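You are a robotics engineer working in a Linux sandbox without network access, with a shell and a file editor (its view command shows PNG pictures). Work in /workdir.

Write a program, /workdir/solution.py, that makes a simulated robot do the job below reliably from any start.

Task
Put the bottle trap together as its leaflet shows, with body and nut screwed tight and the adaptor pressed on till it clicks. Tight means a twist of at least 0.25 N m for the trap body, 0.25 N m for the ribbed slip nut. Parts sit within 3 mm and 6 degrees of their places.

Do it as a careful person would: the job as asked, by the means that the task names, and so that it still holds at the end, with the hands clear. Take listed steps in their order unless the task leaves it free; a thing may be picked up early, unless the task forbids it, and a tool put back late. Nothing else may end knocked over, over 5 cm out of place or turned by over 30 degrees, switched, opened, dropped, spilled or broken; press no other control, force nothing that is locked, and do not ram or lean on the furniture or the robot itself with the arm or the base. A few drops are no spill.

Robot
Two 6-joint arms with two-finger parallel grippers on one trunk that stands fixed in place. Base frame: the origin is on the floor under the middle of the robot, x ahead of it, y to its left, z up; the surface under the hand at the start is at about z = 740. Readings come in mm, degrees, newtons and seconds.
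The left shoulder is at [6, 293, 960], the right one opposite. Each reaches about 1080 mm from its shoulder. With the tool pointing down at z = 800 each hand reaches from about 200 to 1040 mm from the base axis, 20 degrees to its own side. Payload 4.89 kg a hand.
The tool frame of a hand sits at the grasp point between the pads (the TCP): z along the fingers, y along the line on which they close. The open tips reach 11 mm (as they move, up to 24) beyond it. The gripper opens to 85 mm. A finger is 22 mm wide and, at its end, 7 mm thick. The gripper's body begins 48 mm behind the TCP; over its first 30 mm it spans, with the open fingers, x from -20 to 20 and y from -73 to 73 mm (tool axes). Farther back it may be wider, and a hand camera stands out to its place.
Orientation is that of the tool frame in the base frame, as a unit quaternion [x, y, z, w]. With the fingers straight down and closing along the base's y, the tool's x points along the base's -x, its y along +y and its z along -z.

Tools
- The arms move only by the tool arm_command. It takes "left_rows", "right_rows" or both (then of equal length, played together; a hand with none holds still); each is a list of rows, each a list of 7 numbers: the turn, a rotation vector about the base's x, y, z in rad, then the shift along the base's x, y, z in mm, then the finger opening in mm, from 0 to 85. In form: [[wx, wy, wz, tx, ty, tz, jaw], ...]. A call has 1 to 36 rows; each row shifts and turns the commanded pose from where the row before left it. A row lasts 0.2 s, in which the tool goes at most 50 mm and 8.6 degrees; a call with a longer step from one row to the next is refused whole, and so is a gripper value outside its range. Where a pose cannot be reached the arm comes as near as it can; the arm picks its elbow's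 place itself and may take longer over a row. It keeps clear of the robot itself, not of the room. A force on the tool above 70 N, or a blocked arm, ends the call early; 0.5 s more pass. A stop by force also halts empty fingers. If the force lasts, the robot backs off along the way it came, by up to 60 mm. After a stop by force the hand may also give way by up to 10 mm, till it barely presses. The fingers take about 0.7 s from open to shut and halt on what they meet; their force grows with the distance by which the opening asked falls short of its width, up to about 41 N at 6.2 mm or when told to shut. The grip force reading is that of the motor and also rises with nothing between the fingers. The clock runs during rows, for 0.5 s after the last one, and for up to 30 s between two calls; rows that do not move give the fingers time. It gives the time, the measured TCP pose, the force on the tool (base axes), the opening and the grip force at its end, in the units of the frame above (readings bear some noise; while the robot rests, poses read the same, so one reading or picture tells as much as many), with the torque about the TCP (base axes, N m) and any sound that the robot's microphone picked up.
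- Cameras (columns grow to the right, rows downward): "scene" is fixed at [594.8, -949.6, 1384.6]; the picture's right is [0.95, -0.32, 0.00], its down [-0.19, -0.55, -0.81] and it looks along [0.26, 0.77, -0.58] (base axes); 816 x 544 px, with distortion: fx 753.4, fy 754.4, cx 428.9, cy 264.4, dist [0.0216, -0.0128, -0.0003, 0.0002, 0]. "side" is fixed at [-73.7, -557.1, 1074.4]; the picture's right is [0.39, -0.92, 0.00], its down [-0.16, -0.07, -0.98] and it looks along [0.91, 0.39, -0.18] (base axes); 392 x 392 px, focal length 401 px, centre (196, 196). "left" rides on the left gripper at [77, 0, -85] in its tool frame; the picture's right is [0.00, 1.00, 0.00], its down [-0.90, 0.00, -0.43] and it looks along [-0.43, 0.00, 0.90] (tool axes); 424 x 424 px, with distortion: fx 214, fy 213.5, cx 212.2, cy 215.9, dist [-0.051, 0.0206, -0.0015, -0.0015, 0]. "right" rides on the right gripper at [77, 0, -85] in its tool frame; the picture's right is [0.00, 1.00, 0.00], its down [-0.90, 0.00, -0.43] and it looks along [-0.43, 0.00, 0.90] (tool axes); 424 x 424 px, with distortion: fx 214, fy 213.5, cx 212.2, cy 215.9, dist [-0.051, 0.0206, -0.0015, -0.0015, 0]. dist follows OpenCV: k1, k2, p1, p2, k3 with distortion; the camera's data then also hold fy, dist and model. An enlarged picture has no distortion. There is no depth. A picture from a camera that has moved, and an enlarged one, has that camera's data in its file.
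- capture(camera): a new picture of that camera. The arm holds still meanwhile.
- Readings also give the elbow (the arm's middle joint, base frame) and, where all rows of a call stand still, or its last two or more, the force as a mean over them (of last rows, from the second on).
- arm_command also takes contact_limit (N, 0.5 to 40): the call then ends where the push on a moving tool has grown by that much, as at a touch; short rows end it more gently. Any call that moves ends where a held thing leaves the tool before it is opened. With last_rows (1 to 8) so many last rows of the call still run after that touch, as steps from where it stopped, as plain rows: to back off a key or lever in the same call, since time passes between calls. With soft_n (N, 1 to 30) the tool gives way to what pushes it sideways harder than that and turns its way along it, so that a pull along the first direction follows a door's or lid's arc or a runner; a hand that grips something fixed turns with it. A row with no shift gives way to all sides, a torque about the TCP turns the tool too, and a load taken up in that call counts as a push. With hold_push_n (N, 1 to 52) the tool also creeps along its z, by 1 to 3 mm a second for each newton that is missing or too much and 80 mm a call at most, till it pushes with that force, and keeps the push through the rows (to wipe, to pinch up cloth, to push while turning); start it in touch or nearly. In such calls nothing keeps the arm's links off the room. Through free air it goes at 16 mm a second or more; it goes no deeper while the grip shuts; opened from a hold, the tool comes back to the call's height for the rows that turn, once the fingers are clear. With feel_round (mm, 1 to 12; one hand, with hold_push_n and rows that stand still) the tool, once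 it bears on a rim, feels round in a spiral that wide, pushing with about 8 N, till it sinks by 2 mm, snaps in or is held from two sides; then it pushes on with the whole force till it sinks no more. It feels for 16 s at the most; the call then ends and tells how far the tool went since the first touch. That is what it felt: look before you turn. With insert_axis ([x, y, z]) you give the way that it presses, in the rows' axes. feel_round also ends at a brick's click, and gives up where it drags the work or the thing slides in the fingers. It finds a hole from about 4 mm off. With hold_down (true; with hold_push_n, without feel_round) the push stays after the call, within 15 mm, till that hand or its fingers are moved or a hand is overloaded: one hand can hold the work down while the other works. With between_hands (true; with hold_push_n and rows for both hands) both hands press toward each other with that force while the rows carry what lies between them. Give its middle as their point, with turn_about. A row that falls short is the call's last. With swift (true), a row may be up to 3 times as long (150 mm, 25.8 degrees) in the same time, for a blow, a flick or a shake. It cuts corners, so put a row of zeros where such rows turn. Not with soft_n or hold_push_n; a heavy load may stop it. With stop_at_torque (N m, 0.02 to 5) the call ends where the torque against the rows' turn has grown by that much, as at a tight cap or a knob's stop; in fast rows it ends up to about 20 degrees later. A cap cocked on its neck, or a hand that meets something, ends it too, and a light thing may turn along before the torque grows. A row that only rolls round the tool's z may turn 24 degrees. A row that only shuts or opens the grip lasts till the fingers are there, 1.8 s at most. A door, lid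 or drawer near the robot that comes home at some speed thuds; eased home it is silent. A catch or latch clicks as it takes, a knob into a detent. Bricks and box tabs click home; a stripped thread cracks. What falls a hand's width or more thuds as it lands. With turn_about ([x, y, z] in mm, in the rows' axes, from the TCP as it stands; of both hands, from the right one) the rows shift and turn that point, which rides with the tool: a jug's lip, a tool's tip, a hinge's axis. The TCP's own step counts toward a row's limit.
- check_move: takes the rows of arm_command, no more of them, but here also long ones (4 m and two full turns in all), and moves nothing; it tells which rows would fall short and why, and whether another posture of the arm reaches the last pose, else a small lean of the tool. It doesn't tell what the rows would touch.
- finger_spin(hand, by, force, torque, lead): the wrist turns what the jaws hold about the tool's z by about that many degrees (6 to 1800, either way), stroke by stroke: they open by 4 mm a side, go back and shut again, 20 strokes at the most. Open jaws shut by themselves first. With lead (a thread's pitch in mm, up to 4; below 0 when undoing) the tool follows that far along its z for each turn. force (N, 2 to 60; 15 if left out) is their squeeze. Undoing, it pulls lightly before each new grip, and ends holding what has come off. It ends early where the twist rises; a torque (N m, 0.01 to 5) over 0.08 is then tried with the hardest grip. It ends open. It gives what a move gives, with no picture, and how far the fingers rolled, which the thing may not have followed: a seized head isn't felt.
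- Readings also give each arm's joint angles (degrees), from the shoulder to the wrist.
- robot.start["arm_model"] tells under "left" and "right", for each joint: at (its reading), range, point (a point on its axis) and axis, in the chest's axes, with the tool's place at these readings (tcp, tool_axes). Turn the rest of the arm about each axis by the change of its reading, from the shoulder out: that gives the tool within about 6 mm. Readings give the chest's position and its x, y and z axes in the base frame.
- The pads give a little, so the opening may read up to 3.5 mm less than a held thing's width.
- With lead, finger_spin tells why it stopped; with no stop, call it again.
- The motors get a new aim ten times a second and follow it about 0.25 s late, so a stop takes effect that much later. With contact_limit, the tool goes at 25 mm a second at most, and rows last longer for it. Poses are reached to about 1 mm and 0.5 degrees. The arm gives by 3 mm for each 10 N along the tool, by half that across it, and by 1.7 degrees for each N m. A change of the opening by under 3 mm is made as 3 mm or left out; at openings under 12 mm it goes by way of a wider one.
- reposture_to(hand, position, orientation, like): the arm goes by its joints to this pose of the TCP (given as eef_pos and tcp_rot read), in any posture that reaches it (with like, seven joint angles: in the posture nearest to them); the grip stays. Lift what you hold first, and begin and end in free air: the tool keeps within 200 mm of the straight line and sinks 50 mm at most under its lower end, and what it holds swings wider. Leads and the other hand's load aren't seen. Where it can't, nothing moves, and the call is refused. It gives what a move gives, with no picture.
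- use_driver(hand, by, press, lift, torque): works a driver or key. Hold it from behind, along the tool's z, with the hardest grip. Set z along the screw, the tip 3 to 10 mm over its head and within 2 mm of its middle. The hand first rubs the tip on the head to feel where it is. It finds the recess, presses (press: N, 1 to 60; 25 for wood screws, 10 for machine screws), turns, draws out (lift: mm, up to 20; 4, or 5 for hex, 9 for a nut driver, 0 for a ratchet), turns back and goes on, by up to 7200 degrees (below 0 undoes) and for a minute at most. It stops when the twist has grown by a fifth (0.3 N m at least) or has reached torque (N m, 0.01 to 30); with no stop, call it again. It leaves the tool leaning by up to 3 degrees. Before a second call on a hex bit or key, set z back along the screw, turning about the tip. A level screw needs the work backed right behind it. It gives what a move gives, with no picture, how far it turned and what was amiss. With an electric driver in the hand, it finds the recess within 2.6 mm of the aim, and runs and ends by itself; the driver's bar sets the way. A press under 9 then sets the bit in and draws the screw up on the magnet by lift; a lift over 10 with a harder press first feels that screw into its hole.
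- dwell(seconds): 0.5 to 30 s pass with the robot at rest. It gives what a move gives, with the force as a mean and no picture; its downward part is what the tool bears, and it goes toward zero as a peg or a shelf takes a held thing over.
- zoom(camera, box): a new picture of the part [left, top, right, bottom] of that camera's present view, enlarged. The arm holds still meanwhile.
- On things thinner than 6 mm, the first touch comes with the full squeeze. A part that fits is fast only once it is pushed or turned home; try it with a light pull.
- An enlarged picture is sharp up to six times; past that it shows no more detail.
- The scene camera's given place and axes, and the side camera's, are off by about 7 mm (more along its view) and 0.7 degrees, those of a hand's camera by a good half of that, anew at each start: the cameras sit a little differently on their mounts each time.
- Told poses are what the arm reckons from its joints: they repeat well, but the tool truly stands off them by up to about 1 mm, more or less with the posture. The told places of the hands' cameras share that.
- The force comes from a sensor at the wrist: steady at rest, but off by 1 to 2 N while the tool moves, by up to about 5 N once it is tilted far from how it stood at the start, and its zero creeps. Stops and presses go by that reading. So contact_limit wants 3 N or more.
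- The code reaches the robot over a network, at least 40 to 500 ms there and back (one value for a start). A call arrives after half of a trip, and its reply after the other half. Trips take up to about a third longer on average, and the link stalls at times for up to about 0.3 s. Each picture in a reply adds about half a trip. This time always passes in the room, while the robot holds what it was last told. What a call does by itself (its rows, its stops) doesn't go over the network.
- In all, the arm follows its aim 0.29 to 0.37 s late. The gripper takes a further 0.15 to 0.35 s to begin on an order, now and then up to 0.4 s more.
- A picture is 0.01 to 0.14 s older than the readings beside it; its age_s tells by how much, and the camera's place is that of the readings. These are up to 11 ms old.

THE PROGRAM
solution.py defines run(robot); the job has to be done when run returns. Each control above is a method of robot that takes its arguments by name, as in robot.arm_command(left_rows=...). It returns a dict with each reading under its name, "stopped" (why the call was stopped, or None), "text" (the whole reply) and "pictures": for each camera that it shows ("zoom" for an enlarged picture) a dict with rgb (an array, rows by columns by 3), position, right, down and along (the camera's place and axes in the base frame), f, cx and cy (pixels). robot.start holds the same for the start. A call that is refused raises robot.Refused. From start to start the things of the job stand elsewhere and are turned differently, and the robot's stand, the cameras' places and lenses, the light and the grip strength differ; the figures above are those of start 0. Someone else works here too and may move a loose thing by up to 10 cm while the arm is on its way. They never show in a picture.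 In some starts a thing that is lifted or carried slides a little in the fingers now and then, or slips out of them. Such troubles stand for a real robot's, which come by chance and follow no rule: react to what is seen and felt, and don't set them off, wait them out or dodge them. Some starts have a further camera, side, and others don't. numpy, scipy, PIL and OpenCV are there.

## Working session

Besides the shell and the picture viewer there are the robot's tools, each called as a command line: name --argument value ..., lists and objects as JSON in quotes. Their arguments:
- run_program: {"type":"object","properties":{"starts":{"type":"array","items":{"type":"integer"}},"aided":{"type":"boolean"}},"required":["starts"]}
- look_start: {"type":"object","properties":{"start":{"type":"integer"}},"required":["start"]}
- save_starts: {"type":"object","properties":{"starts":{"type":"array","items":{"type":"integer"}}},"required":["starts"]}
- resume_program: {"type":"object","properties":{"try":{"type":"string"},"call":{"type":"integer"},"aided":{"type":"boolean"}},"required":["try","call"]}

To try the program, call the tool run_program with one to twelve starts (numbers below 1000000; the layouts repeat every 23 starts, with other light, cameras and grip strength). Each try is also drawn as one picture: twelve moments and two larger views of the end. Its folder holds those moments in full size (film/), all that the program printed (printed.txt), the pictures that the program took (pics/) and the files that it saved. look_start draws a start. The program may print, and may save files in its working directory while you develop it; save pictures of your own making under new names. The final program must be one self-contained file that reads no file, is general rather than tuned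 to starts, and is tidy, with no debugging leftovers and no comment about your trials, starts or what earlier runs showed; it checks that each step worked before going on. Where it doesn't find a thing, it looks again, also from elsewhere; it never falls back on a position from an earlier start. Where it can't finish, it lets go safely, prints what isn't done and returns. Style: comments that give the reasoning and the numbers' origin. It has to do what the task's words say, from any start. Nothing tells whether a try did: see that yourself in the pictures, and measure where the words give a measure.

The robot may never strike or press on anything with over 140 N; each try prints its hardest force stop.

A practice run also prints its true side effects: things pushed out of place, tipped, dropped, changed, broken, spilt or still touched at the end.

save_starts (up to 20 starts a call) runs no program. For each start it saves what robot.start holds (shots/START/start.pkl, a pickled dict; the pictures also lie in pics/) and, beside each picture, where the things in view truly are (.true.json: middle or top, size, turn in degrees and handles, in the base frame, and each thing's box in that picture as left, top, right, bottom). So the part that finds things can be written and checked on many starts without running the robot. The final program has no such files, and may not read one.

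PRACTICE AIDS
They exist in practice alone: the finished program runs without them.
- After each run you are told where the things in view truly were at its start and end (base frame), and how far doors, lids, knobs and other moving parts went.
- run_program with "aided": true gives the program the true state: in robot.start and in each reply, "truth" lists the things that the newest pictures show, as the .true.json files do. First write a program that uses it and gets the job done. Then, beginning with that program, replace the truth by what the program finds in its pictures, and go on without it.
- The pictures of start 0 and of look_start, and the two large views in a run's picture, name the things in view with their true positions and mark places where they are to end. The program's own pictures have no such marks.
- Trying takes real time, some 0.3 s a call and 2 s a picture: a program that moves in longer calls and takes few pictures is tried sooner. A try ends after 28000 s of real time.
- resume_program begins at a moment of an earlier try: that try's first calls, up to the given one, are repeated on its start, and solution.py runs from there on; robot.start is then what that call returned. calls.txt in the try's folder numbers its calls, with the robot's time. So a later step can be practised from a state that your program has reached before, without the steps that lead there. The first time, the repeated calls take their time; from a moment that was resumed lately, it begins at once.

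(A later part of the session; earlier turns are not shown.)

run_program --starts '[3036,3037,3038,3039,3040,3041,3042,3043,3044,3045,3046,3047]'

```text
start 3036: the program ran to its end; ended at 594 s after 251 calls; force stops 0; side effects: none; picture: runs/066_start3036/film.png
truly, at the start (base frame, mm): trap bowl middle [826.0, -227.0, 768.0], turned -31.0 degrees; scrap sieve middle [733.0, -166.0, 775.0], turned -12.0 degrees; bowl seal middle [947.0, -335.0, 743.0], turned -54.0 degrees; inlet tube middle [882.0, -109.0, 785.0], turned 115.0 degrees; tube washer middle [784.0, -344.0, 743.0], turned -15.0 degrees; trap body middle [845.0, -410.0, 780.0], turned -151.0 degrees; ribbed slip nut middle [687.0, -328.0, 752.0], turned -142.0 degrees; waste adaptor middle [664.0, -232.0, 758.0], turned 77.0 degrees; wooden linen tray middle [573.0, -530.0, 751.0], turned -135.0 degrees; hand towel middle [374.0, -633.0, 760.0], its own corners [[469.0, -670.0, 741.0], [438.0, -578.0, 741.0], [220.0, -633.0, 741.0], [390.0, -614.0, 768.0]], 24% lying open
truly, at the end (base frame, mm): trap bowl middle [565.0, -259.0, 768.0], turned -30.0 degrees; scrap sieve middle [566.0, -260.0, 779.0], turned -132.0 degrees; bowl seal middle [565.0, -259.0, 777.0], turned -82.0 degrees; inlet tube middle [566.0, -259.0, 884.0], turned 23.0 degrees; tube washer middle [566.0, -260.0, 864.0], turned -8.0 degrees; trap body middle [553.0, -267.0, 821.0], turned -148.0 degrees; ribbed slip nut middle [565.0, -259.0, 860.0], turned -153.0 degrees; waste adaptor middle [566.0, -259.0, 931.0], turned 63.0 degrees; wooden linen tray middle [573.0, -530.0, 751.0], turned -135.0 degrees
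Trying again: the seal is not in the fingers.

start 3037: the program ran to its end; ended at 622 s after 257 calls; force stops 0; side effects: none; picture: runs/066_start3037/film.png
truly, at the start (base frame, mm): trap bowl middle [837.0, -133.0, 768.0], turned -136.0 degrees; scrap sieve middle [996.0, -281.0, 775.0], turned -137.0 degrees; bowl seal middle [947.0, -216.0, 743.0], turned 20.0 degrees; inlet tube middle [845.0, -229.0, 785.0], turned 35.0 degrees; tube washer middle [916.0, -353.0, 743.0], turned -47.0 degrees; trap body middle [784.0, -281.0, 780.0], turned 140.0 degrees; ribbed slip nut middle [891.0, -64.0, 752.0], turned 87.0 degrees; waste adaptor middle [841.0, -384.0, 758.0], turned -122.0 degrees; wooden linen tray middle [679.0, -495.0, 751.0], turned -135.0 degrees; hand towel middle [480.0, -597.0, 760.0], its own corners [[575.0, -635.0, 741.0], [544.0, -543.0, 741.0], [325.0, -598.0, 741.0], [496.0, -579.0, 768.0]], 24% lying open
truly, at the end (base frame, mm): trap bowl middle [788.0, -101.0, 768.0], turned -138.0 degrees; scrap sieve middle [788.0, -101.0, 779.0], turned 176.0 degrees; bowl seal middle [789.0, -101.0, 777.0], turned -138.0 degrees; inlet tube middle [788.0, -101.0, 884.0], turned 15.0 degrees; tube washer middle [788.0, -101.0, 864.0], turned -108.0 degrees; trap body middle [775.0, -95.0, 821.0], turned 155.0 degrees; ribbed slip nut middle [788.0, -101.0, 860.0], turned 48.0 degrees; waste adaptor middle [789.0, -101.0, 931.0], turned -135.0 degrees; wooden linen tray middle [679.0, -495.0, 751.0], turned -135.0 degrees

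start 3038: the program ran to its end; ended at 662 s after 242 calls; force stops 0; side effects: none; picture: runs/066_start3038/film.png
truly, at the start (base frame, mm): trap bowl middle [913.0, -191.0, 768.0], turned -8.0 degrees; scrap sieve middle [790.0, -119.0, 775.0], turned -150.0 degrees; bowl seal middle [877.0, -366.0, 743.0], turned -37.0 degrees; inlet tube middle [756.0, -289.0, 785.0], turned -81.0 degrees; tube washer middle [875.0, -105.0, 743.0], turned -76.0 degrees; trap body middle [1035.0, -264.0, 780.0], turned -87.0 degrees; ribbed slip nut middle [850.0, -263.0, 752.0], turned -37.0 degrees; waste adaptor middle [704.0, -227.0, 758.0], turned -161.0 degrees; hand towel middle [480.0, -597.0, 760.0], its own corners [[575.0, -635.0, 741.0], [544.0, -543.0, 741.0], [325.0, -598.0, 741.0], [496.0, -579.0, 768.0]], 24% lying open; wooden linen tray middle [679.0, -495.0, 751.0], turned -135.0 degrees
truly, at the end (base frame, mm): trap bowl middle [706.0, -184.0, 768.0], turned -15.0 degrees; scrap sieve middle [706.0, -184.0, 779.0], turned 113.0 degrees; bowl seal middle [706.0, -185.0, 777.0], turned -28.0 degrees; inlet tube middle [706.0, -184.0, 884.0], turned -111.0 degrees; tube washer middle [706.0, -184.0, 864.0], turned -78.0 degrees; trap body middle [699.0, -197.0, 821.0], turned -120.0 degrees; ribbed slip nut middle [706.0, -184.0, 860.0], turned -56.0 degrees; waste adaptor middle [706.0, -184.0, 931.0], turned 164.0 degrees; wooden linen tray middle [679.0, -495.0, 751.0], turned -135.0 degrees

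start 3039: the program ran to its end; ended at 666 s after 239 calls; force stops 0; side effects: none; picture: runs/066_start3039/film.png
truly, at the start (base frame, mm): trap bowl middle [814.0, -380.0, 768.0], turned -127.0 degrees; scrap sieve middle [911.0, -442.0, 775.0], turned -134.0 degrees; bowl seal middle [938.0, -325.0, 743.0], turned -95.0 degrees; inlet tube middle [806.0, -488.0, 785.0], turned -128.0 degrees; tube washer middle [906.0, -195.0, 743.0], turned 132.0 degrees; trap body middle [642.0, -314.0, 780.0], turned -14.0 degrees; ribbed slip nut middle [809.0, -239.0, 752.0], turned -28.0 degrees; waste adaptor middle [762.0, -179.0, 758.0], turned -63.0 degrees; hand towel middle [445.0, -703.0, 760.0], its own corners [[540.0, -741.0, 741.0], [509.0, -649.0, 741.0], [290.0, -704.0, 741.0], [461.0, -685.0, 768.0]], 24% lying open; wooden linen tray middle [643.0, -601.0, 751.0], turned -135.0 degrees
truly, at the end (base frame, mm): trap bowl middle [693.0, -278.0, 768.0], turned -116.0 degrees; scrap sieve middle [694.0, -277.0, 779.0], turned 135.0 degrees; bowl seal middle [694.0, -277.0, 777.0], turned -97.0 degrees; inlet tube middle [694.0, -278.0, 884.0], turned -159.0 degrees; tube washer middle [694.0, -277.0, 864.0], turned 132.0 degrees; trap body middle [707.0, -283.0, 821.0], turned -22.0 degrees; ribbed slip nut middle [693.0, -278.0, 860.0], turned -99.0 degrees; waste adaptor middle [694.0, -278.0, 931.0], turned -107.0 degrees; wooden linen tray middle [643.0, -601.0, 751.0], turned -135.0 degrees
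Trying again: something has been moved.
Trying again: something has been moved.

start 3040: the program ran to its end; ended at 652 s after 235 calls; force stops 0; side effects: none; picture: runs/066_start3040/film.png
truly, at the start (base frame, mm): trap bowl middle [659.0, -188.0, 768.0], turned 141.0 degrees; scrap sieve middle [897.0, -77.0, 775.0], turned -64.0 degrees; bowl seal middle [872.0, -245.0, 743.0], turned -88.0 degrees; inlet tube middle [750.0, -270.0, 785.0], turned -70.0 degrees; tube washer middle [965.0, -115.0, 743.0], turned 137.0 degrees; trap body middle [927.0, -347.0, 780.0], turned 143.0 degrees; ribbed slip nut middle [727.0, -128.0, 752.0], turned -123.0 degrees; waste adaptor middle [848.0, -150.0, 758.0], turned -137.0 degrees; wooden linen tray middle [643.0, -460.0, 751.0], turned -135.0 degrees; hand towel middle [445.0, -562.0, 760.0], its own corners [[540.0, -600.0, 741.0], [509.0, -508.0, 741.0], [290.0, -562.0, 741.0], [460.0, -544.0, 768.0]], 24% lying open
truly, at the end (base frame, mm): trap bowl middle [638.0, -192.0, 768.0], turned 141.0 degrees; scrap sieve middle [638.0, -192.0, 779.0], turned -154.0 degrees; bowl seal middle [638.0, -192.0, 777.0], turned -88.0 degrees; inlet tube middle [637.0, -192.0, 884.0], turned -116.0 degrees; tube washer middle [638.0, -192.0, 864.0], turned 33.0 degrees; trap body middle [627.0, -182.0, 821.0], turned 137.0 degrees; ribbed slip nut middle [638.0, -192.0, 860.0], turned 169.0 degrees; waste adaptor middle [637.0, -192.0, 931.0], turned -165.0 degrees; wooden linen tray middle [643.0, -460.0, 751.0], turned -135.0 degrees
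Trying again: the way to the washer is not clear.

start 3041: the program ran to its end; ended at 587 s after 252 calls; force stops 0; side effects: none; picture: runs/066_start3041/film.png
truly, at the start (base frame, mm): trap bowl middle [759.0, -377.0, 768.0], turned 61.0 degrees; scrap sieve middle [852.0, -109.0, 775.0], turned -50.0 degrees; bowl seal middle [898.0, -454.0, 743.0], turned -33.0 degrees; inlet tube middle [715.0, -282.0, 785.0], turned 2.0 degrees; tube washer middle [897.0, -185.0, 743.0], turned -21.0 degrees; trap body middle [960.0, -281.0, 780.0], turned 89.0 degrees; ribbed slip nut middle [716.0, -156.0, 752.0], turned 53.0 degrees; waste adaptor middle [774.0, -206.0, 758.0], turned 102.0 degrees; wooden linen tray middle [608.0, -566.0, 751.0], turned -135.0 degrees; hand towel middle [410.0, -668.0, 760.0], its own corners [[505.0, -706.0, 741.0], [473.0, -614.0, 741.0], [255.0, -668.0, 741.0], [425.0, -650.0, 768.0]], 24% lying open
truly, at the end (base frame, mm): trap bowl middle [613.0, -281.0, 768.0], turned 61.0 degrees; scrap sieve middle [613.0, -281.0, 779.0], turned -141.0 degrees; bowl seal middle [613.0, -282.0, 777.0], turned -17.0 degrees; inlet tube middle [613.0, -281.0, 884.0], turned -48.0 degrees; tube washer middle [613.0, -281.0, 864.0], turned -18.0 degrees; trap body middle [617.0, -268.0, 821.0], turned 76.0 degrees; ribbed slip nut middle [613.0, -281.0, 860.0], turned 7.0 degrees; waste adaptor middle [613.0, -281.0, 931.0], turned 73.0 degrees; wooden linen tray middle [608.0, -566.0, 751.0], turned -135.0 degrees
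Trying again: the sieve is not in the fingers.

start 3042: the program ran to its end; ended at 702 s after 266 calls; force stops 0; side effects: none; picture: runs/066_start3042/film.png
truly, at the start (base frame, mm): trap bowl middle [754.0, -350.0, 768.0], turned 10.0 degrees; scrap sieve middle [978.0, -208.0, 775.0], turned 114.0 degrees; bowl seal middle [897.0, -143.0, 743.0], turned 9.0 degrees; inlet tube middle [833.0, -458.0, 785.0], turned -176.0 degrees; tube washer middle [819.0, -225.0, 743.0], turned 137.0 degrees; trap body middle [888.0, -276.0, 780.0], turned 148.0 degrees; ribbed slip nut middle [725.0, -235.0, 752.0], turned -146.0 degrees; waste adaptor middle [640.0, -288.0, 758.0], turned 109.0 degrees; wooden linen tray middle [608.0, -566.0, 751.0], turned -135.0 degrees; hand towel middle [410.0, -668.0, 760.0], its own corners [[505.0, -706.0, 741.0], [473.0, -614.0, 741.0], [255.0, -668.0, 741.0], [425.0, -650.0, 768.0]], 24% lying open
truly, at the end (base frame, mm): trap bowl middle [702.0, -194.0, 768.0], turned 31.0 degrees; scrap sieve middle [703.0, -194.0, 779.0], turned 17.0 degrees; bowl seal middle [702.0, -194.0, 777.0], turned -163.0 degrees; inlet tube middle [702.0, -194.0, 884.0], turned -173.0 degrees; tube washer middle [702.0, -194.0, 864.0], turned 151.0 degrees; trap body middle [692.0, -184.0, 821.0], turned 136.0 degrees; ribbed slip nut middle [702.0, -194.0, 860.0], turned 179.0 degrees; waste adaptor middle [702.0, -194.0, 931.0], turned 138.0 degrees; wooden linen tray middle [608.0, -566.0, 751.0], turned -135.0 degrees
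Trying again: something has been moved.

start 3043: the program ran to its end; ended at 617 s after 242 calls; force stops 0; side effects: none; picture: runs/066_start3043/film.png
truly, at the start (base frame, mm): trap bowl middle [788.0, -66.0, 768.0], turned 166.0 degrees; scrap sieve middle [847.0, -204.0, 775.0], turned 75.0 degrees; bowl seal middle [626.0, -213.0, 743.0], turned 145.0 degrees; inlet tube middle [776.0, -400.0, 785.0], turned 139.0 degrees; tube washer middle [679.0, -322.0, 743.0], turned -162.0 degrees; trap body middle [917.0, -316.0, 780.0], turned 22.0 degrees; ribbed slip nut middle [778.0, -292.0, 752.0], turned -51.0 degrees; waste adaptor middle [754.0, -172.0, 758.0], turned 72.0 degrees; wooden linen tray middle [573.0, -530.0, 751.0], turned -135.0 degrees; hand towel middle [374.0, -633.0, 760.0], its own corners [[469.0, -671.0, 741.0], [438.0, -579.0, 741.0], [219.0, -633.0, 741.0], [390.0, -614.0, 768.0]], 24% lying open
truly, at the end (base frame, mm): trap bowl middle [699.0, -125.0, 768.0], turned 164.0 degrees; scrap sieve middle [700.0, -125.0, 779.0], turned -3.0 degrees; bowl seal middle [699.0, -125.0, 777.0], turned 172.0 degrees; inlet tube middle [699.0, -125.0, 884.0], turned 128.0 degrees; tube washer middle [699.0, -126.0, 864.0], turned -142.0 degrees; trap body middle [712.0, -120.0, 821.0], turned 23.0 degrees; ribbed slip nut middle [699.0, -125.0, 860.0], turned -89.0 degrees; waste adaptor middle [699.0, -125.0, 931.0], turned 76.0 degrees; wooden linen tray middle [573.0, -530.0, 751.0], turned -135.0 degrees

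start 3044: the program ran to its end; ended at 617 s after 277 calls; force stops 0; side effects: none; picture: runs/066_start3044/film.png
truly, at the start (base frame, mm): trap bowl middle [895.0, -208.0, 768.0], turned -149.0 degrees; scrap sieve middle [825.0, -288.0, 775.0], turned -142.0 degrees; bowl seal middle [815.0, -71.0, 743.0], turned 20.0 degrees; inlet tube middle [702.0, -265.0, 785.0], turned -32.0 degrees; tube washer middle [931.0, -333.0, 743.0], turned 173.0 degrees; trap body middle [999.0, -248.0, 780.0], turned 0.0 degrees; ribbed slip nut middle [793.0, -171.0, 752.0], turned -43.0 degrees; waste adaptor middle [901.0, -29.0, 758.0], turned -166.0 degrees; wooden linen tray middle [679.0, -495.0, 751.0], turned -135.0 degrees; hand towel middle [480.0, -597.0, 760.0], its own corners [[575.0, -635.0, 741.0], [544.0, -543.0, 741.0], [325.0, -598.0, 741.0], [496.0, -579.0, 768.0]], 24% lying open
truly, at the end (base frame, mm): trap bowl middle [737.0, -165.0, 768.0], turned -152.0 degrees; scrap sieve middle [737.0, -165.0, 779.0], turned 140.0 degrees; bowl seal middle [737.0, -165.0, 777.0], turned -28.0 degrees; inlet tube middle [737.0, -165.0, 884.0], turned -110.0 degrees; tube washer middle [737.0, -165.0, 864.0], turned -171.0 degrees; trap body middle [749.0, -172.0, 821.0], turned -31.0 degrees; ribbed slip nut middle [737.0, -165.0, 860.0], turned -77.0 degrees; waste adaptor middle [737.0, -165.0, 931.0], turned 119.0 degrees; wooden linen tray middle [679.0, -495.0, 751.0], turned -135.0 degrees
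The seal does not show clearly at its seat.
The washer does not show clearly at its seat.

start 3045: the program ran to its end; ended at 687 s after 284 calls; force stops 0; side effects: none; picture: runs/066_start3045/film.png
truly, at the start (base frame, mm): trap bowl middle [674.0, 323.0, 768.0], turned -13.0 degrees; scrap sieve middle [461.0, 568.0, 775.0], turned -66.0 degrees; bowl seal middle [612.0, 556.0, 743.0], turned 24.0 degrees; inlet tube middle [599.0, 412.0, 785.0], turned -34.0 degrees; tube washer middle [777.0, 278.0, 743.0], turned -42.0 degrees; trap body middle [744.0, 474.0, 780.0], turned -14.0 degrees; ribbed slip nut middle [533.0, 456.0, 752.0], turned -99.0 degrees; waste adaptor middle [478.0, 365.0, 758.0], turned -48.0 degrees; wooden linen tray middle [630.0, 80.0, 751.0], turned -90.0 degrees; hand towel middle [562.0, -132.0, 760.0], its own corners [[656.0, -92.0, 741.0], [569.0, -49.0, 741.0], [453.0, -242.0, 741.0], [560.0, -108.0, 768.0]], 24% lying open
truly, at the end (base frame, mm): trap bowl middle [427.0, 315.0, 768.0], turned -15.0 degrees; scrap sieve middle [427.0, 315.0, 779.0], turned -144.0 degrees; bowl seal middle [427.0, 316.0, 777.0], turned -77.0 degrees; inlet tube middle [427.0, 315.0, 884.0], turned -51.0 degrees; tube washer middle [427.0, 316.0, 864.0], turned -49.0 degrees; trap body middle [435.0, 303.0, 821.0], turned -59.0 degrees; ribbed slip nut middle [427.0, 315.0, 860.0], turned -168.0 degrees; waste adaptor middle [427.0, 315.0, 931.0], turned -93.0 degrees; hand towel middle [562.0, -132.0, 760.0], its own corners [[656.0, -92.0, 741.0], [569.0, -49.0, 741.0], [453.0, -242.0, 741.0], [560.0, -108.0, 768.0]], 24% lying open; wooden linen tray middle [630.0, 80.0, 751.0], turned -90.0 degrees
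Trying again: the adaptor is not in the fingers.
Trying again: stopped in row 6 (left hand): the held thing left the tool; the commanded pose is now the measured one.

start 3046: the program ran to its end; ended at 742 s after 250 calls; force stops 0; side effects: none; picture: runs/066_start3046/film.png
truly, at the start (base frame, mm): trap bowl middle [797.0, -414.0, 768.0], turned -71.0 degrees; scrap sieve middle [583.0, -282.0, 775.0], turned 129.0 degrees; bowl seal middle [727.0, -220.0, 743.0], turned 43.0 degrees; inlet tube middle [876.0, -376.0, 785.0], turned -144.0 degrees; tube washer middle [834.0, -330.0, 743.0], turned 124.0 degrees; trap body middle [870.0, -246.0, 780.0], turned -133.0 degrees; ribbed slip nut middle [788.0, -172.0, 752.0], turned 37.0 degrees; waste adaptor middle [647.0, -338.0, 758.0], turned -67.0 degrees; hand towel middle [410.0, -668.0, 760.0], its own corners [[505.0, -706.0, 741.0], [473.0, -614.0, 741.0], [255.0, -668.0, 741.0], [425.0, -650.0, 768.0]], 24% lying open; wooden linen tray middle [608.0, -566.0, 751.0], turned -135.0 degrees
truly, at the end (base frame, mm): trap bowl middle [687.0, -211.0, 768.0], turned -57.0 degrees; scrap sieve middle [686.0, -211.0, 779.0], turned 49.0 degrees; bowl seal middle [687.0, -211.0, 777.0], turned 39.0 degrees; inlet tube middle [687.0, -211.0, 884.0], turned 167.0 degrees; tube washer middle [686.0, -211.0, 864.0], turned 136.0 degrees; trap body middle [675.0, -218.0, 821.0], turned -151.0 degrees; ribbed slip nut middle [687.0, -211.0, 860.0], turned -28.0 degrees; waste adaptor middle [687.0, -211.0, 931.0], turned -68.0 degrees; wooden linen tray middle [608.0, -566.0, 751.0], turned -135.0 degrees
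Trying again: something has been moved.

start 3047: the program ran to its end; ended at 593 s after 244 calls; force stops 0; side effects: none; picture: runs/066_start3047/film.png
truly, at the start (base frame, mm): trap bowl middle [864.0, -250.0, 768.0], turned 46.0 degrees; scrap sieve middle [720.0, -320.0, 775.0], turned 138.0 degrees; bowl seal middle [866.0, -107.0, 743.0], turned -65.0 degrees; inlet tube middle [919.0, -365.0, 785.0], turned -160.0 degrees; tube washer middle [701.0, -207.0, 743.0], turned 33.0 degrees; trap body middle [851.0, -470.0, 780.0], turned 27.0 degrees; ribbed slip nut middle [781.0, -283.0, 752.0], turned 52.0 degrees; waste adaptor middle [798.0, -195.0, 758.0], turned -129.0 degrees; wooden linen tray middle [608.0, -566.0, 751.0], turned -135.0 degrees; hand towel middle [410.0, -668.0, 760.0], its own corners [[505.0, -706.0, 741.0], [473.0, -614.0, 741.0], [255.0, -668.0, 741.0], [425.0, -650.0, 768.0]], 24% lying open
truly, at the end (base frame, mm): trap bowl middle [618.0, -276.0, 768.0], turned 43.0 degrees; scrap sieve middle [618.0, -276.0, 779.0], turned 48.0 degrees; bowl seal middle [618.0, -276.0, 777.0], turned 156.0 degrees; inlet tube middle [618.0, -276.0, 884.0], turned 154.0 degrees; tube washer middle [618.0, -276.0, 864.0], turned 123.0 degrees; trap body middle [631.0, -269.0, 821.0], turned 29.0 degrees; ribbed slip nut middle [618.0, -276.0, 860.0], turned 31.0 degrees; waste adaptor middle [618.0, -276.0, 931.0], turned -159.0 degrees; wooden linen tray middle [608.0, -566.0, 751.0], turned -135.0 degrees
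Trying again: stopped in row 11 (right hand): the held thing left the tool; the commanded pose is now the measured one.
```

View /workdir/runs/066_start3045/film.png

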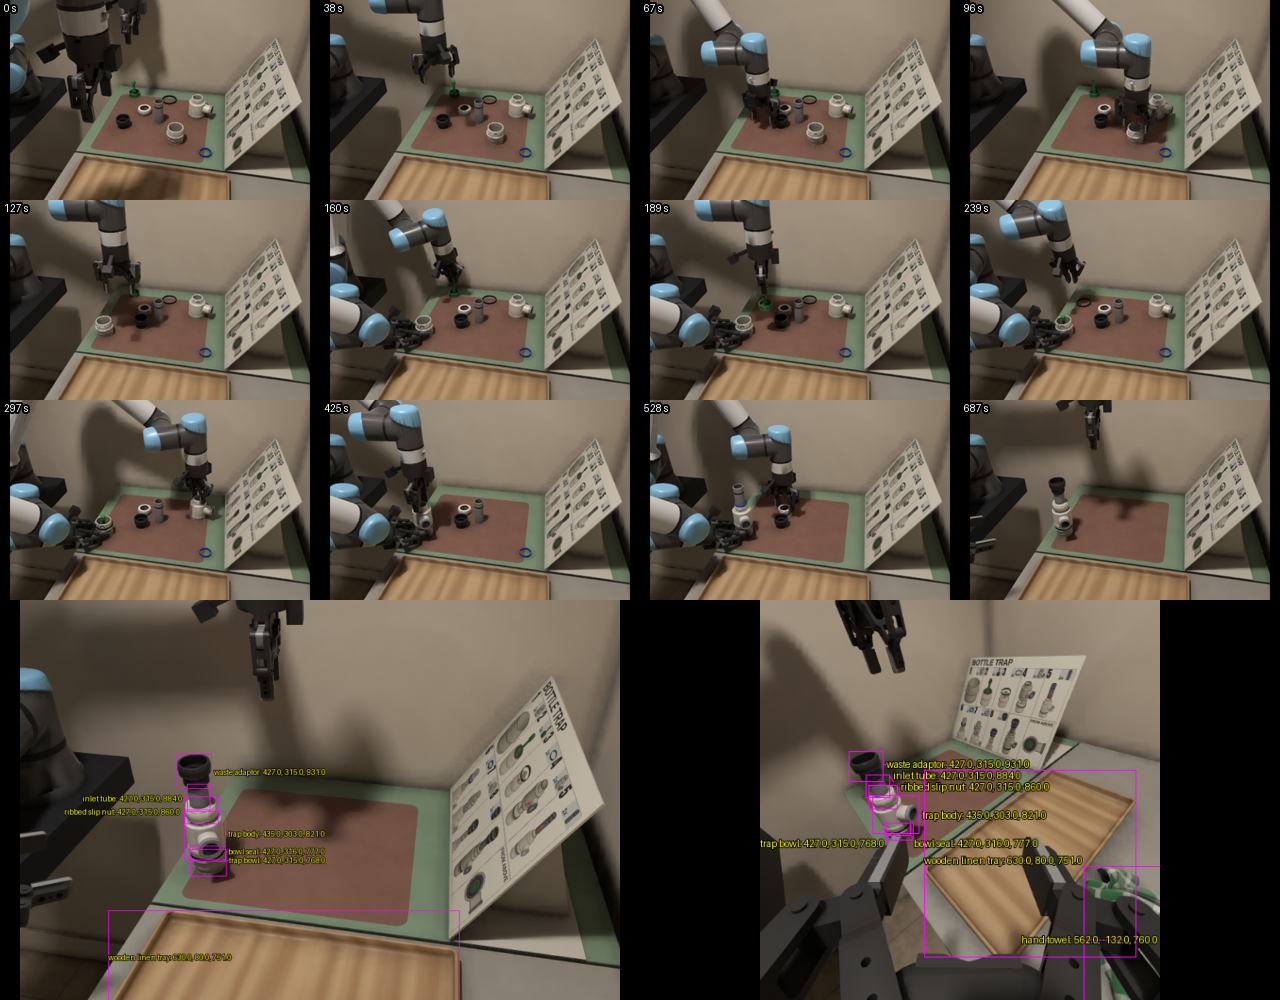

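run_program --starts '[3048,3049,3050,3051,3052,3053,3054,3055,3056,3057,3058,3059]'

```text
start 3048: the program ran to its end; ended at 649 s after 259 calls; force stops 0; side effects: none; picture: runs/067_start3048/film.png
truly, at the start (base frame, mm): trap bowl middle [900.0, -380.0, 768.0], turned 37.0 degrees; scrap sieve middle [697.0, -231.0, 775.0], turned 92.0 degrees; bowl seal middle [769.0, -282.0, 743.0], turned -97.0 degrees; inlet tube middle [979.0, -183.0, 785.0], turned -43.0 degrees; tube washer middle [792.0, -166.0, 743.0], turned 110.0 degrees; trap body middle [874.0, -97.0, 780.0], turned -168.0 degrees; ribbed slip nut middle [889.0, -219.0, 752.0], turned -45.0 degrees; waste adaptor middle [806.0, -21.0, 758.0], turned -51.0 degrees; hand towel middle [445.0, -562.0, 760.0], its own corners [[540.0, -600.0, 741.0], [509.0, -508.0, 741.0], [290.0, -562.0, 741.0], [461.0, -544.0, 768.0]], 24% lying open; wooden linen tray middle [643.0, -460.0, 751.0], turned -135.0 degrees
truly, at the end (base frame, mm): trap bowl middle [701.0, -120.0, 768.0], turned 57.0 degrees; scrap sieve middle [701.0, -119.0, 779.0], turned 16.0 degrees; bowl seal middle [701.0, -119.0, 777.0], turned -80.0 degrees; inlet tube middle [701.0, -120.0, 884.0], turned -55.0 degrees; tube washer middle [701.0, -120.0, 864.0], turned 66.0 degrees; trap body middle [687.0, -120.0, 821.0], turned -179.0 degrees; ribbed slip nut middle [701.0, -120.0, 860.0], turned -74.0 degrees; waste adaptor middle [701.0, -120.0, 931.0], turned -65.0 degrees; wooden linen tray middle [643.0, -460.0, 751.0], turned -135.0 degrees
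Trying again: something has been moved.

start 3049: the program ran to its end; ended at 704 s after 276 calls; force stops 0; side effects: none; picture: runs/067_start3049/film.png
truly, at the start (base frame, mm): trap bowl middle [761.0, 464.0, 768.0], turned -121.0 degrees; scrap sieve middle [538.0, 523.0, 775.0], turned 104.0 degrees; bowl seal middle [531.0, 419.0, 743.0], turned -115.0 degrees; inlet tube middle [620.0, 273.0, 785.0], turned 110.0 degrees; tube washer middle [808.0, 226.0, 743.0], turned 103.0 degrees; trap body middle [484.0, 283.0, 780.0], turned 64.0 degrees; ribbed slip nut middle [791.0, 318.0, 752.0], turned -129.0 degrees; waste adaptor middle [668.0, 360.0, 758.0], turned 162.0 degrees; wooden linen tray middle [680.0, 30.0, 751.0], turned -90.0 degrees; hand towel middle [612.0, -183.0, 760.0], its own corners [[706.0, -142.0, 741.0], [619.0, -99.0, 741.0], [503.0, -292.0, 741.0], [610.0, -159.0, 768.0]], 24% lying open
truly, at the end (base frame, mm): trap bowl middle [475.0, 305.0, 768.0], turned -142.0 degrees; scrap sieve middle [474.0, 305.0, 779.0], turned 13.0 degrees; bowl seal middle [475.0, 304.0, 777.0], turned -126.0 degrees; inlet tube middle [475.0, 305.0, 884.0], turned 138.0 degrees; tube washer middle [475.0, 304.0, 864.0], turned 108.0 degrees; trap body middle [484.0, 316.0, 821.0], turned 51.0 degrees; ribbed slip nut middle [475.0, 305.0, 860.0], turned -168.0 degrees; waste adaptor middle [475.0, 305.0, 931.0], turned 159.0 degrees; hand towel middle [612.0, -183.0, 760.0], its own corners [[706.0, -142.0, 741.0], [619.0, -99.0, 741.0], [503.0, -292.0, 741.0], [610.0, -159.0, 768.0]], 24% lying open; wooden linen tray middle [680.0, 30.0, 751.0], turned -90.0 degrees
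Trying again: stopped in row 6 (left hand): the held thing left the tool; the commanded pose is now the measured one.

start 3050: the program ran to its end; ended at 633 s after 265 calls; force stops 0; side effects: none; picture: runs/067_start3050/film.png
truly, at the start (base frame, mm): trap bowl middle [688.0, 388.0, 768.0], turned 18.0 degrees; scrap sieve middle [414.0, 386.0, 775.0], turned -168.0 degrees; bowl seal middle [513.0, 449.0, 743.0], turned -90.0 degrees; inlet tube middle [478.0, 349.0, 785.0], turned -36.0 degrees; tube washer middle [677.0, 536.0, 743.0], turned -51.0 degrees; trap body middle [382.0, 460.0, 780.0], turned 176.0 degrees; ribbed slip nut middle [549.0, 533.0, 752.0], turned -121.0 degrees; waste adaptor middle [458.0, 253.0, 758.0], turned -77.0 degrees; wooden linen tray middle [580.0, 30.0, 751.0], turned -90.0 degrees; hand towel middle [512.0, -182.0, 760.0], its own corners [[606.0, -142.0, 741.0], [519.0, -99.0, 741.0], [403.0, -292.0, 741.0], [510.0, -159.0, 768.0]], 24% lying open
truly, at the end (base frame, mm): trap bowl middle [358.0, 295.0, 768.0], turned 12.0 degrees; scrap sieve middle [357.0, 295.0, 779.0], turned 82.0 degrees; bowl seal middle [358.0, 294.0, 777.0], turned 149.0 degrees; inlet tube middle [357.0, 295.0, 884.0], turned -78.0 degrees; tube washer middle [357.0, 295.0, 864.0], turned -169.0 degrees; trap body middle [349.0, 306.0, 821.0], turned 127.0 degrees; ribbed slip nut middle [358.0, 295.0, 860.0], turned 119.0 degrees; waste adaptor middle [357.0, 295.0, 931.0], turned -90.0 degrees; wooden linen tray middle [580.0, 30.0, 751.0], turned -90.0 degrees; hand towel middle [512.0, -182.0, 760.0], its own corners [[606.0, -142.0, 741.0], [519.0, -99.0, 741.0], [403.0, -292.0, 741.0], [510.0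, -159.0, 768.0]], 24% lying open
The washer does not show clearly at its seat.

start 3051: the program ran to its end; ended at 654 s after 270 calls; force stops 0; side effects: none; picture: runs/067_start3051/film.png
truly, at the start (base frame, mm): trap bowl middle [853.0, -271.0, 768.0], turned -178.0 degrees; scrap sieve middle [947.0, -353.0, 775.0], turned -29.0 degrees; bowl seal middle [941.0, -143.0, 743.0], turned 130.0 degrees; inlet tube middle [755.0, -60.0, 785.0], turned -15.0 degrees; tube washer middle [776.0, -204.0, 743.0], turned 51.0 degrees; trap body middle [1070.0, -157.0, 780.0], turned -47.0 degrees; ribbed slip nut middle [874.0, -21.0, 752.0], turned 155.0 degrees; waste adaptor middle [718.0, -124.0, 758.0], turned 11.0 degrees; wooden linen tray middle [679.0, -424.0, 751.0], turned -135.0 degrees; hand towel middle [480.0, -527.0, 760.0], its own corners [[575.0, -564.0, 741.0], [544.0, -472.0, 741.0], [325.0, -527.0, 741.0], [496.0, -508.0, 768.0]], 24% lying open
truly, at the end (base frame, mm): trap bowl middle [685.0, -142.0, 768.0], turned -160.0 degrees; scrap sieve middle [685.0, -142.0, 779.0], turned -105.0 degrees; bowl seal middle [686.0, -142.0, 777.0], turned -9.0 degrees; inlet tube middle [685.0, -141.0, 884.0], turned -76.0 degrees; tube washer middle [685.0, -141.0, 864.0], turned 72.0 degrees; trap body middle [681.0, -155.0, 821.0], turned -106.0 degrees; ribbed slip nut middle [685.0, -142.0, 860.0], turned 142.0 degrees; waste adaptor middle [685.0, -141.0, 931.0], turned -3.0 degrees; wooden linen tray middle [679.0, -424.0, 751.0], turned -135.0 degrees
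Trying again: the way to the body is not clear.

start 3052: the program ran to its end; ended at 605 s after 243 calls; force stops 0; side effects: none; picture: runs/067_start3052/film.png
truly, at the start (base frame, mm): trap bowl middle [556.0, 526.0, 768.0], turned 113.0 degrees; scrap sieve middle [738.0, 338.0, 775.0], turned -166.0 degrees; bowl seal middle [685.0, 557.0, 743.0], turned 10.0 degrees; inlet tube middle [646.0, 315.0, 785.0], turned -22.0 degrees; tube washer middle [701.0, 438.0, 743.0], turned -97.0 degrees; trap body middle [804.0, 424.0, 780.0], turned -16.0 degrees; ribbed slip nut middle [876.0, 277.0, 752.0], turned 53.0 degrees; waste adaptor middle [533.0, 325.0, 758.0], turned 65.0 degrees; wooden linen tray middle [730.0, 80.0, 751.0], turned -90.0 degrees; hand towel middle [662.0, -132.0, 760.0], its own corners [[756.0, -92.0, 741.0], [669.0, -49.0, 741.0], [553.0, -242.0, 741.0], [660.0, -108.0, 768.0]], 24% lying open
truly, at the end (base frame, mm): trap bowl middle [513.0, 357.0, 768.0], turned 92.0 degrees; scrap sieve middle [512.0, 356.0, 779.0], turned 149.0 degrees; bowl seal middle [512.0, 357.0, 777.0], turned -98.0 degrees; inlet tube middle [512.0, 357.0, 884.0], turned -24.0 degrees; tube washer middle [513.0, 358.0, 864.0], turned -83.0 degrees; trap body middle [525.0, 350.0, 821.0], turned -28.0 degrees; ribbed slip nut middle [513.0, 357.0, 860.0], turned 31.0 degrees; waste adaptor middle [512.0, 357.0, 931.0], turned 68.0 degrees; hand towel middle [662.0, -132.0, 760.0], its own corners [[756.0, -92.0, 741.0], [669.0, -49.0, 741.0], [553.0, -242.0, 741.0], [660.0, -108.0, 768.0]], 24% lying open; wooden linen tray middle [730.0, 80.0, 751.0], turned -90.0 degrees

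start 3053: the program ran to its end; ended at 716 s after 265 calls; force stops 0; side effects: none; picture: runs/067_start3053/film.png
truly, at the start (base frame, mm): trap bowl middle [757.0, 336.0, 768.0], turned 128.0 degrees; scrap sieve middle [609.0, 458.0, 775.0], turned -96.0 degrees; bowl seal middle [732.0, 477.0, 743.0], turned 70.0 degrees; inlet tube middle [602.0, 211.0, 785.0], turned -31.0 degrees; tube washer middle [710.0, 258.0, 743.0], turned 7.0 degrees; trap body middle [536.0, 424.0, 780.0], turned -96.0 degrees; ribbed slip nut middle [618.0, 379.0, 752.0], turned 158.0 degrees; waste adaptor middle [530.0, 231.0, 758.0], turned -9.0 degrees; wooden linen tray middle [680.0, 30.0, 751.0], turned -90.0 degrees; hand towel middle [612.0, -183.0, 760.0], its own corners [[706.0, -142.0, 741.0], [619.0, -99.0, 741.0], [503.0, -292.0, 741.0], [610.0, -159.0, 768.0]], 24% lying open
truly, at the end (base frame, mm): trap bowl middle [459.0, 322.0, 768.0], turned 126.0 degrees; scrap sieve middle [459.0, 322.0, 779.0], turned -173.0 degrees; bowl seal middle [460.0, 323.0, 777.0], turned -44.0 degrees; inlet tube middle [460.0, 322.0, 884.0], turned -46.0 degrees; tube washer middle [459.0, 322.0, 864.0], turned 13.0 degrees; trap body middle [445.0, 323.0, 821.0], turned 176.0 degrees; ribbed slip nut middle [459.0, 322.0, 860.0], turned 113.0 degrees; waste adaptor middle [460.0, 322.0, 931.0], turned -158.0 degrees; hand towel middle [612.0, -183.0, 760.0], its own corners [[706.0, -142.0, 741.0], [619.0, -99.0, 741.0], [503.0, -292.0, 741.0], [610.0, -159.0, 768.0]], 24% lying open; wooden linen tray middle [680.0, 30.0, 751.0], turned -90.0 degrees
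The washer does not show clearly at its seat.

start 3054: the program ran to its end; ended at 584 s after 231 calls; force stops 0; side effects: none; picture: runs/067_start3054/film.png
truly, at the start (base frame, mm): trap bowl middle [766.0, -191.0, 768.0], turned -39.0 degrees; scrap sieve middle [932.0, -317.0, 775.0], turned 63.0 degrees; bowl seal middle [870.0, -116.0, 743.0], turned 74.0 degrees; inlet tube middle [982.0, -199.0, 785.0], turned -33.0 degrees; tube washer middle [907.0, -411.0, 743.0], turned 96.0 degrees; trap body middle [842.0, -291.0, 780.0], turned 37.0 degrees; ribbed slip nut middle [848.0, -497.0, 752.0], turned -118.0 degrees; waste adaptor middle [700.0, -261.0, 758.0], turned -97.0 degrees; wooden linen tray middle [643.0, -530.0, 751.0], turned -135.0 degrees; hand towel middle [445.0, -633.0, 760.0], its own corners [[540.0, -671.0, 741.0], [509.0, -579.0, 741.0], [290.0, -633.0, 741.0], [460.0, -614.0, 768.0]], 24% lying open
truly, at the end (base frame, mm): trap bowl middle [737.0, -162.0, 768.0], turned -45.0 degrees; scrap sieve middle [736.0, -162.0, 779.0], turned -32.0 degrees; bowl seal middle [736.0, -162.0, 777.0], turned 85.0 degrees; inlet tube middle [737.0, -161.0, 884.0], turned -78.0 degrees; tube washer middle [737.0, -162.0, 864.0], turned 102.0 degrees; trap body middle [748.0, -153.0, 821.0], turned 35.0 degrees; ribbed slip nut middle [737.0, -162.0, 860.0], turned -102.0 degrees; waste adaptor middle [737.0, -161.0, 931.0], turned -172.0 degrees; wooden linen tray middle [643.0, -530.0, 751.0], turned -135.0 degrees

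start 3055: the program ran to its end; ended at 608 s after 261 calls; force stops 0; side effects: none; picture: runs/067_start3055/film.png
truly, at the start (base frame, mm): trap bowl middle [808.0, -245.0, 768.0], turned -20.0 degrees; scrap sieve middle [1046.0, -437.0, 775.0], turned 5.0 degrees; bowl seal middle [942.0, -300.0, 743.0], turned 130.0 degrees; inlet tube middle [857.0, -554.0, 785.0], turned 148.0 degrees; tube washer middle [813.0, -438.0, 743.0], turned -57.0 degrees; trap body middle [881.0, -165.0, 780.0], turned 173.0 degrees; ribbed slip nut middle [835.0, -359.0, 752.0], turned -146.0 degrees; waste adaptor middle [688.0, -360.0, 758.0], turned 136.0 degrees; hand towel middle [480.0, -739.0, 760.0], its own corners [[575.0, -777.0, 741.0], [544.0, -685.0, 741.0], [325.0, -739.0, 741.0], [496.0, -721.0, 768.0]], 24% lying open; wooden linen tray middle [679.0, -637.0, 751.0], turned -135.0 degrees
truly, at the end (base frame, mm): trap bowl middle [776.0, -263.0, 768.0], turned -21.0 degrees; scrap sieve middle [775.0, -262.0, 779.0], turned -73.0 degrees; bowl seal middle [776.0, -263.0, 777.0], turned 127.0 degrees; inlet tube middle [775.0, -263.0, 884.0], turned 142.0 degrees; tube washer middle [775.0, -262.0, 864.0], turned -39.0 degrees; trap body middle [780.0, -250.0, 821.0], turned 70.0 degrees; ribbed slip nut middle [776.0, -263.0, 860.0], turned 146.0 degrees; waste adaptor middle [775.0, -263.0, 931.0], turned 136.0 degrees; wooden linen tray middle [679.0, -637.0, 751.0], turned -135.0 degrees
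Trying again: the bowl is not in the fingers.
The seal does not show clearly at its seat.

start 3056: the program ran to its end; ended at 583 s after 241 calls; force stops 0; side effects: none; picture: runs/067_start3056/film.png
truly, at the start (base frame, mm): trap bowl middle [800.0, -333.0, 768.0], turned -40.0 degrees; scrap sieve middle [801.0, -189.0, 775.0], turned -20.0 degrees; bowl seal middle [646.0, -212.0, 743.0], turned -156.0 degrees; inlet tube middle [871.0, -435.0, 785.0], turned 114.0 degrees; tube washer middle [937.0, -241.0, 743.0], turned -133.0 degrees; trap body middle [958.0, -375.0, 780.0], turned 127.0 degrees; ribbed slip nut middle [750.0, -392.0, 752.0], turned -29.0 degrees; waste adaptor middle [680.0, -312.0, 758.0], turned 67.0 degrees; wooden linen tray middle [608.0, -566.0, 751.0], turned -135.0 degrees; hand towel middle [410.0, -668.0, 760.0], its own corners [[505.0, -706.0, 741.0], [473.0, -614.0, 741.0], [255.0, -668.0, 741.0], [425.0, -650.0, 768.0]], 24% lying open
truly, at the end (base frame, mm): trap bowl middle [696.0, -199.0, 768.0], turned -23.0 degrees; scrap sieve middle [696.0, -199.0, 779.0], turned -112.0 degrees; bowl seal middle [696.0, -199.0, 777.0], turned -118.0 degrees; inlet tube middle [696.0, -199.0, 884.0], turned 96.0 degrees; tube washer middle [696.0, -199.0, 864.0], turned -144.0 degrees; trap body middle [685.0, -189.0, 821.0], turned 139.0 degrees; ribbed slip nut middle [696.0, -199.0, 860.0], turned -55.0 degrees; waste adaptor middle [696.0, -199.0, 931.0], turned 82.0 degrees; wooden linen tray middle [608.0, -566.0, 751.0], turned -135.0 degrees

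start 3057: the program ran to its end; ended at 564 s after 227 calls; force stops 0; side effects: none; picture: runs/067_start3057/film.png
truly, at the start (base frame, mm): trap bowl middle [664.0, -326.0, 768.0], turned 86.0 degrees; scrap sieve middle [804.0, -217.0, 775.0], turned 24.0 degrees; bowl seal middle [810.0, -77.0, 743.0], turned -138.0 degrees; inlet tube middle [818.0, -321.0, 785.0], turned -66.0 degrees; tube washer middle [753.0, -389.0, 743.0], turned 4.0 degrees; trap body middle [950.0, -213.0, 780.0], turned -44.0 degrees; ribbed slip nut middle [921.0, -357.0, 752.0], turned -49.0 degrees; waste adaptor middle [761.0, -130.0, 758.0], turned 45.0 degrees; wooden linen tray middle [608.0, -566.0, 751.0], turned -135.0 degrees; hand towel middle [410.0, -668.0, 760.0], its own corners [[505.0, -706.0, 741.0], [473.0, -614.0, 741.0], [255.0, -668.0, 741.0], [425.0, -650.0, 768.0]], 24% lying open
truly, at the end (base frame, mm): trap bowl middle [619.0, -280.0, 768.0], turned 86.0 degrees; scrap sieve middle [618.0, -280.0, 779.0], turned -81.0 degrees; bowl seal middle [619.0, -280.0, 777.0], turned 131.0 degrees; inlet tube middle [618.0, -280.0, 884.0], turned -111.0 degrees; tube washer middle [618.0, -281.0, 864.0], turned 9.0 degrees; trap body middle [607.0, -288.0, 821.0], turned -146.0 degrees; ribbed slip nut middle [619.0, -280.0, 860.0], turned -72.0 degrees; waste adaptor middle [618.0, -280.0, 931.0], turned 0.0 degrees; wooden linen tray middle [608.0, -566.0, 751.0], turned -135.0 degrees

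start 3058: the program ran to its end; ended at 598 s after 233 calls; force stops 0; side effects: none; picture: runs/067_start3058/film.png
truly, at the start (base frame, mm): trap bowl middle [851.0, -175.0, 768.0], turned 120.0 degrees; scrap sieve middle [712.0, -326.0, 775.0], turned 15.0 degrees; bowl seal middle [817.0, -353.0, 743.0], turned 134.0 degrees; inlet tube middle [1007.0, -295.0, 785.0], turned -170.0 degrees; tube washer middle [917.0, -325.0, 743.0], turned 58.0 degrees; trap body middle [623.0, -145.0, 780.0], turned -113.0 degrees; ribbed slip nut middle [931.0, -237.0, 752.0], turned 138.0 degrees; waste adaptor middle [904.0, -94.0, 758.0], turned -43.0 degrees; wooden linen tray middle [608.0, -495.0, 751.0], turned -135.0 degrees; hand towel middle [410.0, -597.0, 760.0], its own corners [[505.0, -635.0, 741.0], [473.0, -543.0, 741.0], [255.0, -598.0, 741.0], [425.0, -579.0, 768.0]], 24% lying open
truly, at the end (base frame, mm): trap bowl middle [742.0, -84.0, 768.0], turned 120.0 degrees; scrap sieve middle [742.0, -83.0, 779.0], turned -60.0 degrees; bowl seal middle [742.0, -83.0, 777.0], turned 145.0 degrees; inlet tube middle [741.0, -84.0, 884.0], turned 173.0 degrees; tube washer middle [742.0, -84.0, 864.0], turned 82.0 degrees; trap body middle [734.0, -95.0, 821.0], turned -125.0 degrees; ribbed slip nut middle [742.0, -84.0, 860.0], turned 122.0 degrees; waste adaptor middle [741.0, -84.0, 931.0], turned -133.0 degrees; wooden linen tray middle [608.0, -495.0, 751.0], turned -135.0 degrees

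start 3059: the program ran to its end; ended at 616 s after 251 calls; force stops 0; side effects: none; picture: runs/067_start3059/film.png
truly, at the start (base frame, mm): trap bowl middle [826.0, -228.0, 768.0], turned -31.0 degrees; scrap sieve middle [733.0, -166.0, 775.0], turned -12.0 degrees; bowl seal middle [947.0, -335.0, 743.0], turned -54.0 degrees; inlet tube middle [882.0, -109.0, 785.0], turned 115.0 degrees; tube washer middle [783.0, -345.0, 743.0], turned -15.0 degrees; trap body middle [845.0, -410.0, 780.0], turned -151.0 degrees; ribbed slip nut middle [687.0, -328.0, 752.0], turned -142.0 degrees; waste adaptor middle [664.0, -232.0, 758.0], turned 77.0 degrees; wooden linen tray middle [573.0, -530.0, 751.0], turned -135.0 degrees; hand towel middle [374.0, -633.0, 760.0], its own corners [[469.0, -671.0, 741.0], [438.0, -579.0, 741.0], [219.0, -633.0, 741.0], [390.0, -614.0, 768.0]], 24% lying open
truly, at the end (base frame, mm): trap bowl middle [563.0, -262.0, 768.0], turned -37.0 degrees; scrap sieve middle [563.0, -262.0, 779.0], turned -96.0 degrees; bowl seal middle [564.0, -262.0, 777.0], turned -88.0 degrees; inlet tube middle [563.0, -261.0, 884.0], turned 20.0 degrees; tube washer middle [563.0, -262.0, 864.0], turned -10.0 degrees; trap body middle [550.0, -268.0, 821.0], turned -155.0 degrees; ribbed slip nut middle [563.0, -262.0, 860.0], turned -167.0 degrees; waste adaptor middle [563.0, -261.0, 931.0], turned 62.0 degrees; wooden linen tray middle [573.0, -530.0, 751.0], turned -135.0 degrees
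```

```bash
cd /workdir; cmp solution.py runs/067_start3059/solution.py && cmp solution.py runs/066_start3036/solution.py && echo "same file as tried"
echo "not done:"; grep -l "Not done" runs/06[67]_*/printed.txt | wc -l
echo "lost holds:"; grep -l "left the tool\|not in the fingers" runs/06[67]_*/printed.txt
echo "rings:"; grep -l "does not show clearly" runs/06[67]_*/printed.txt
echo "tidy:"; grep -n -i "LOG(\|open(\|truth\|pickle\|trial\|earlier run\|debug\|todo" solution.py | grep -v "np.log("; grep -n "print(" solution.py
python - <<'E'
import ast,re
s=open('/workdir/solution.py').read();t=ast.parse(s)
names={n.name for n in ast.walk(t) if isinstance(n,(ast.FunctionDef,ast.ClassDef))}|{x.id for n in t.body if isinstance(n,ast.Assign) for g in n.targets for x in ast.walk(g) if isinstance(x,ast.Name)}
print("unused:",[n for n in names if not n.startswith('__') and len(re.findall(r'\b'+n+r'\b',s))<2])
E
```

```text
same file as tried
not done:
0
lost holds:
runs/066_start3036/printed.txt
runs/066_start3041/printed.txt
runs/066_start3045/printed.txt
runs/066_start3047/printed.txt
runs/067_start3049/printed.txt
runs/067_start3055/printed.txt
rings:
runs/066_start3044/printed.txt
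runs/067_start3050/printed.txt
runs/067_start3053/printed.txt
runs/067_start3055/printed.txt
tidy:
1787:            print(f"The {ring.name} does not show clearly at its seat.")
1837:                print(f"Trying again: {trouble}.")
1858:        print(f"Not done: {', '.join(words for words, _ in to_do)}. Reason: {trouble}.")
unused: []
```

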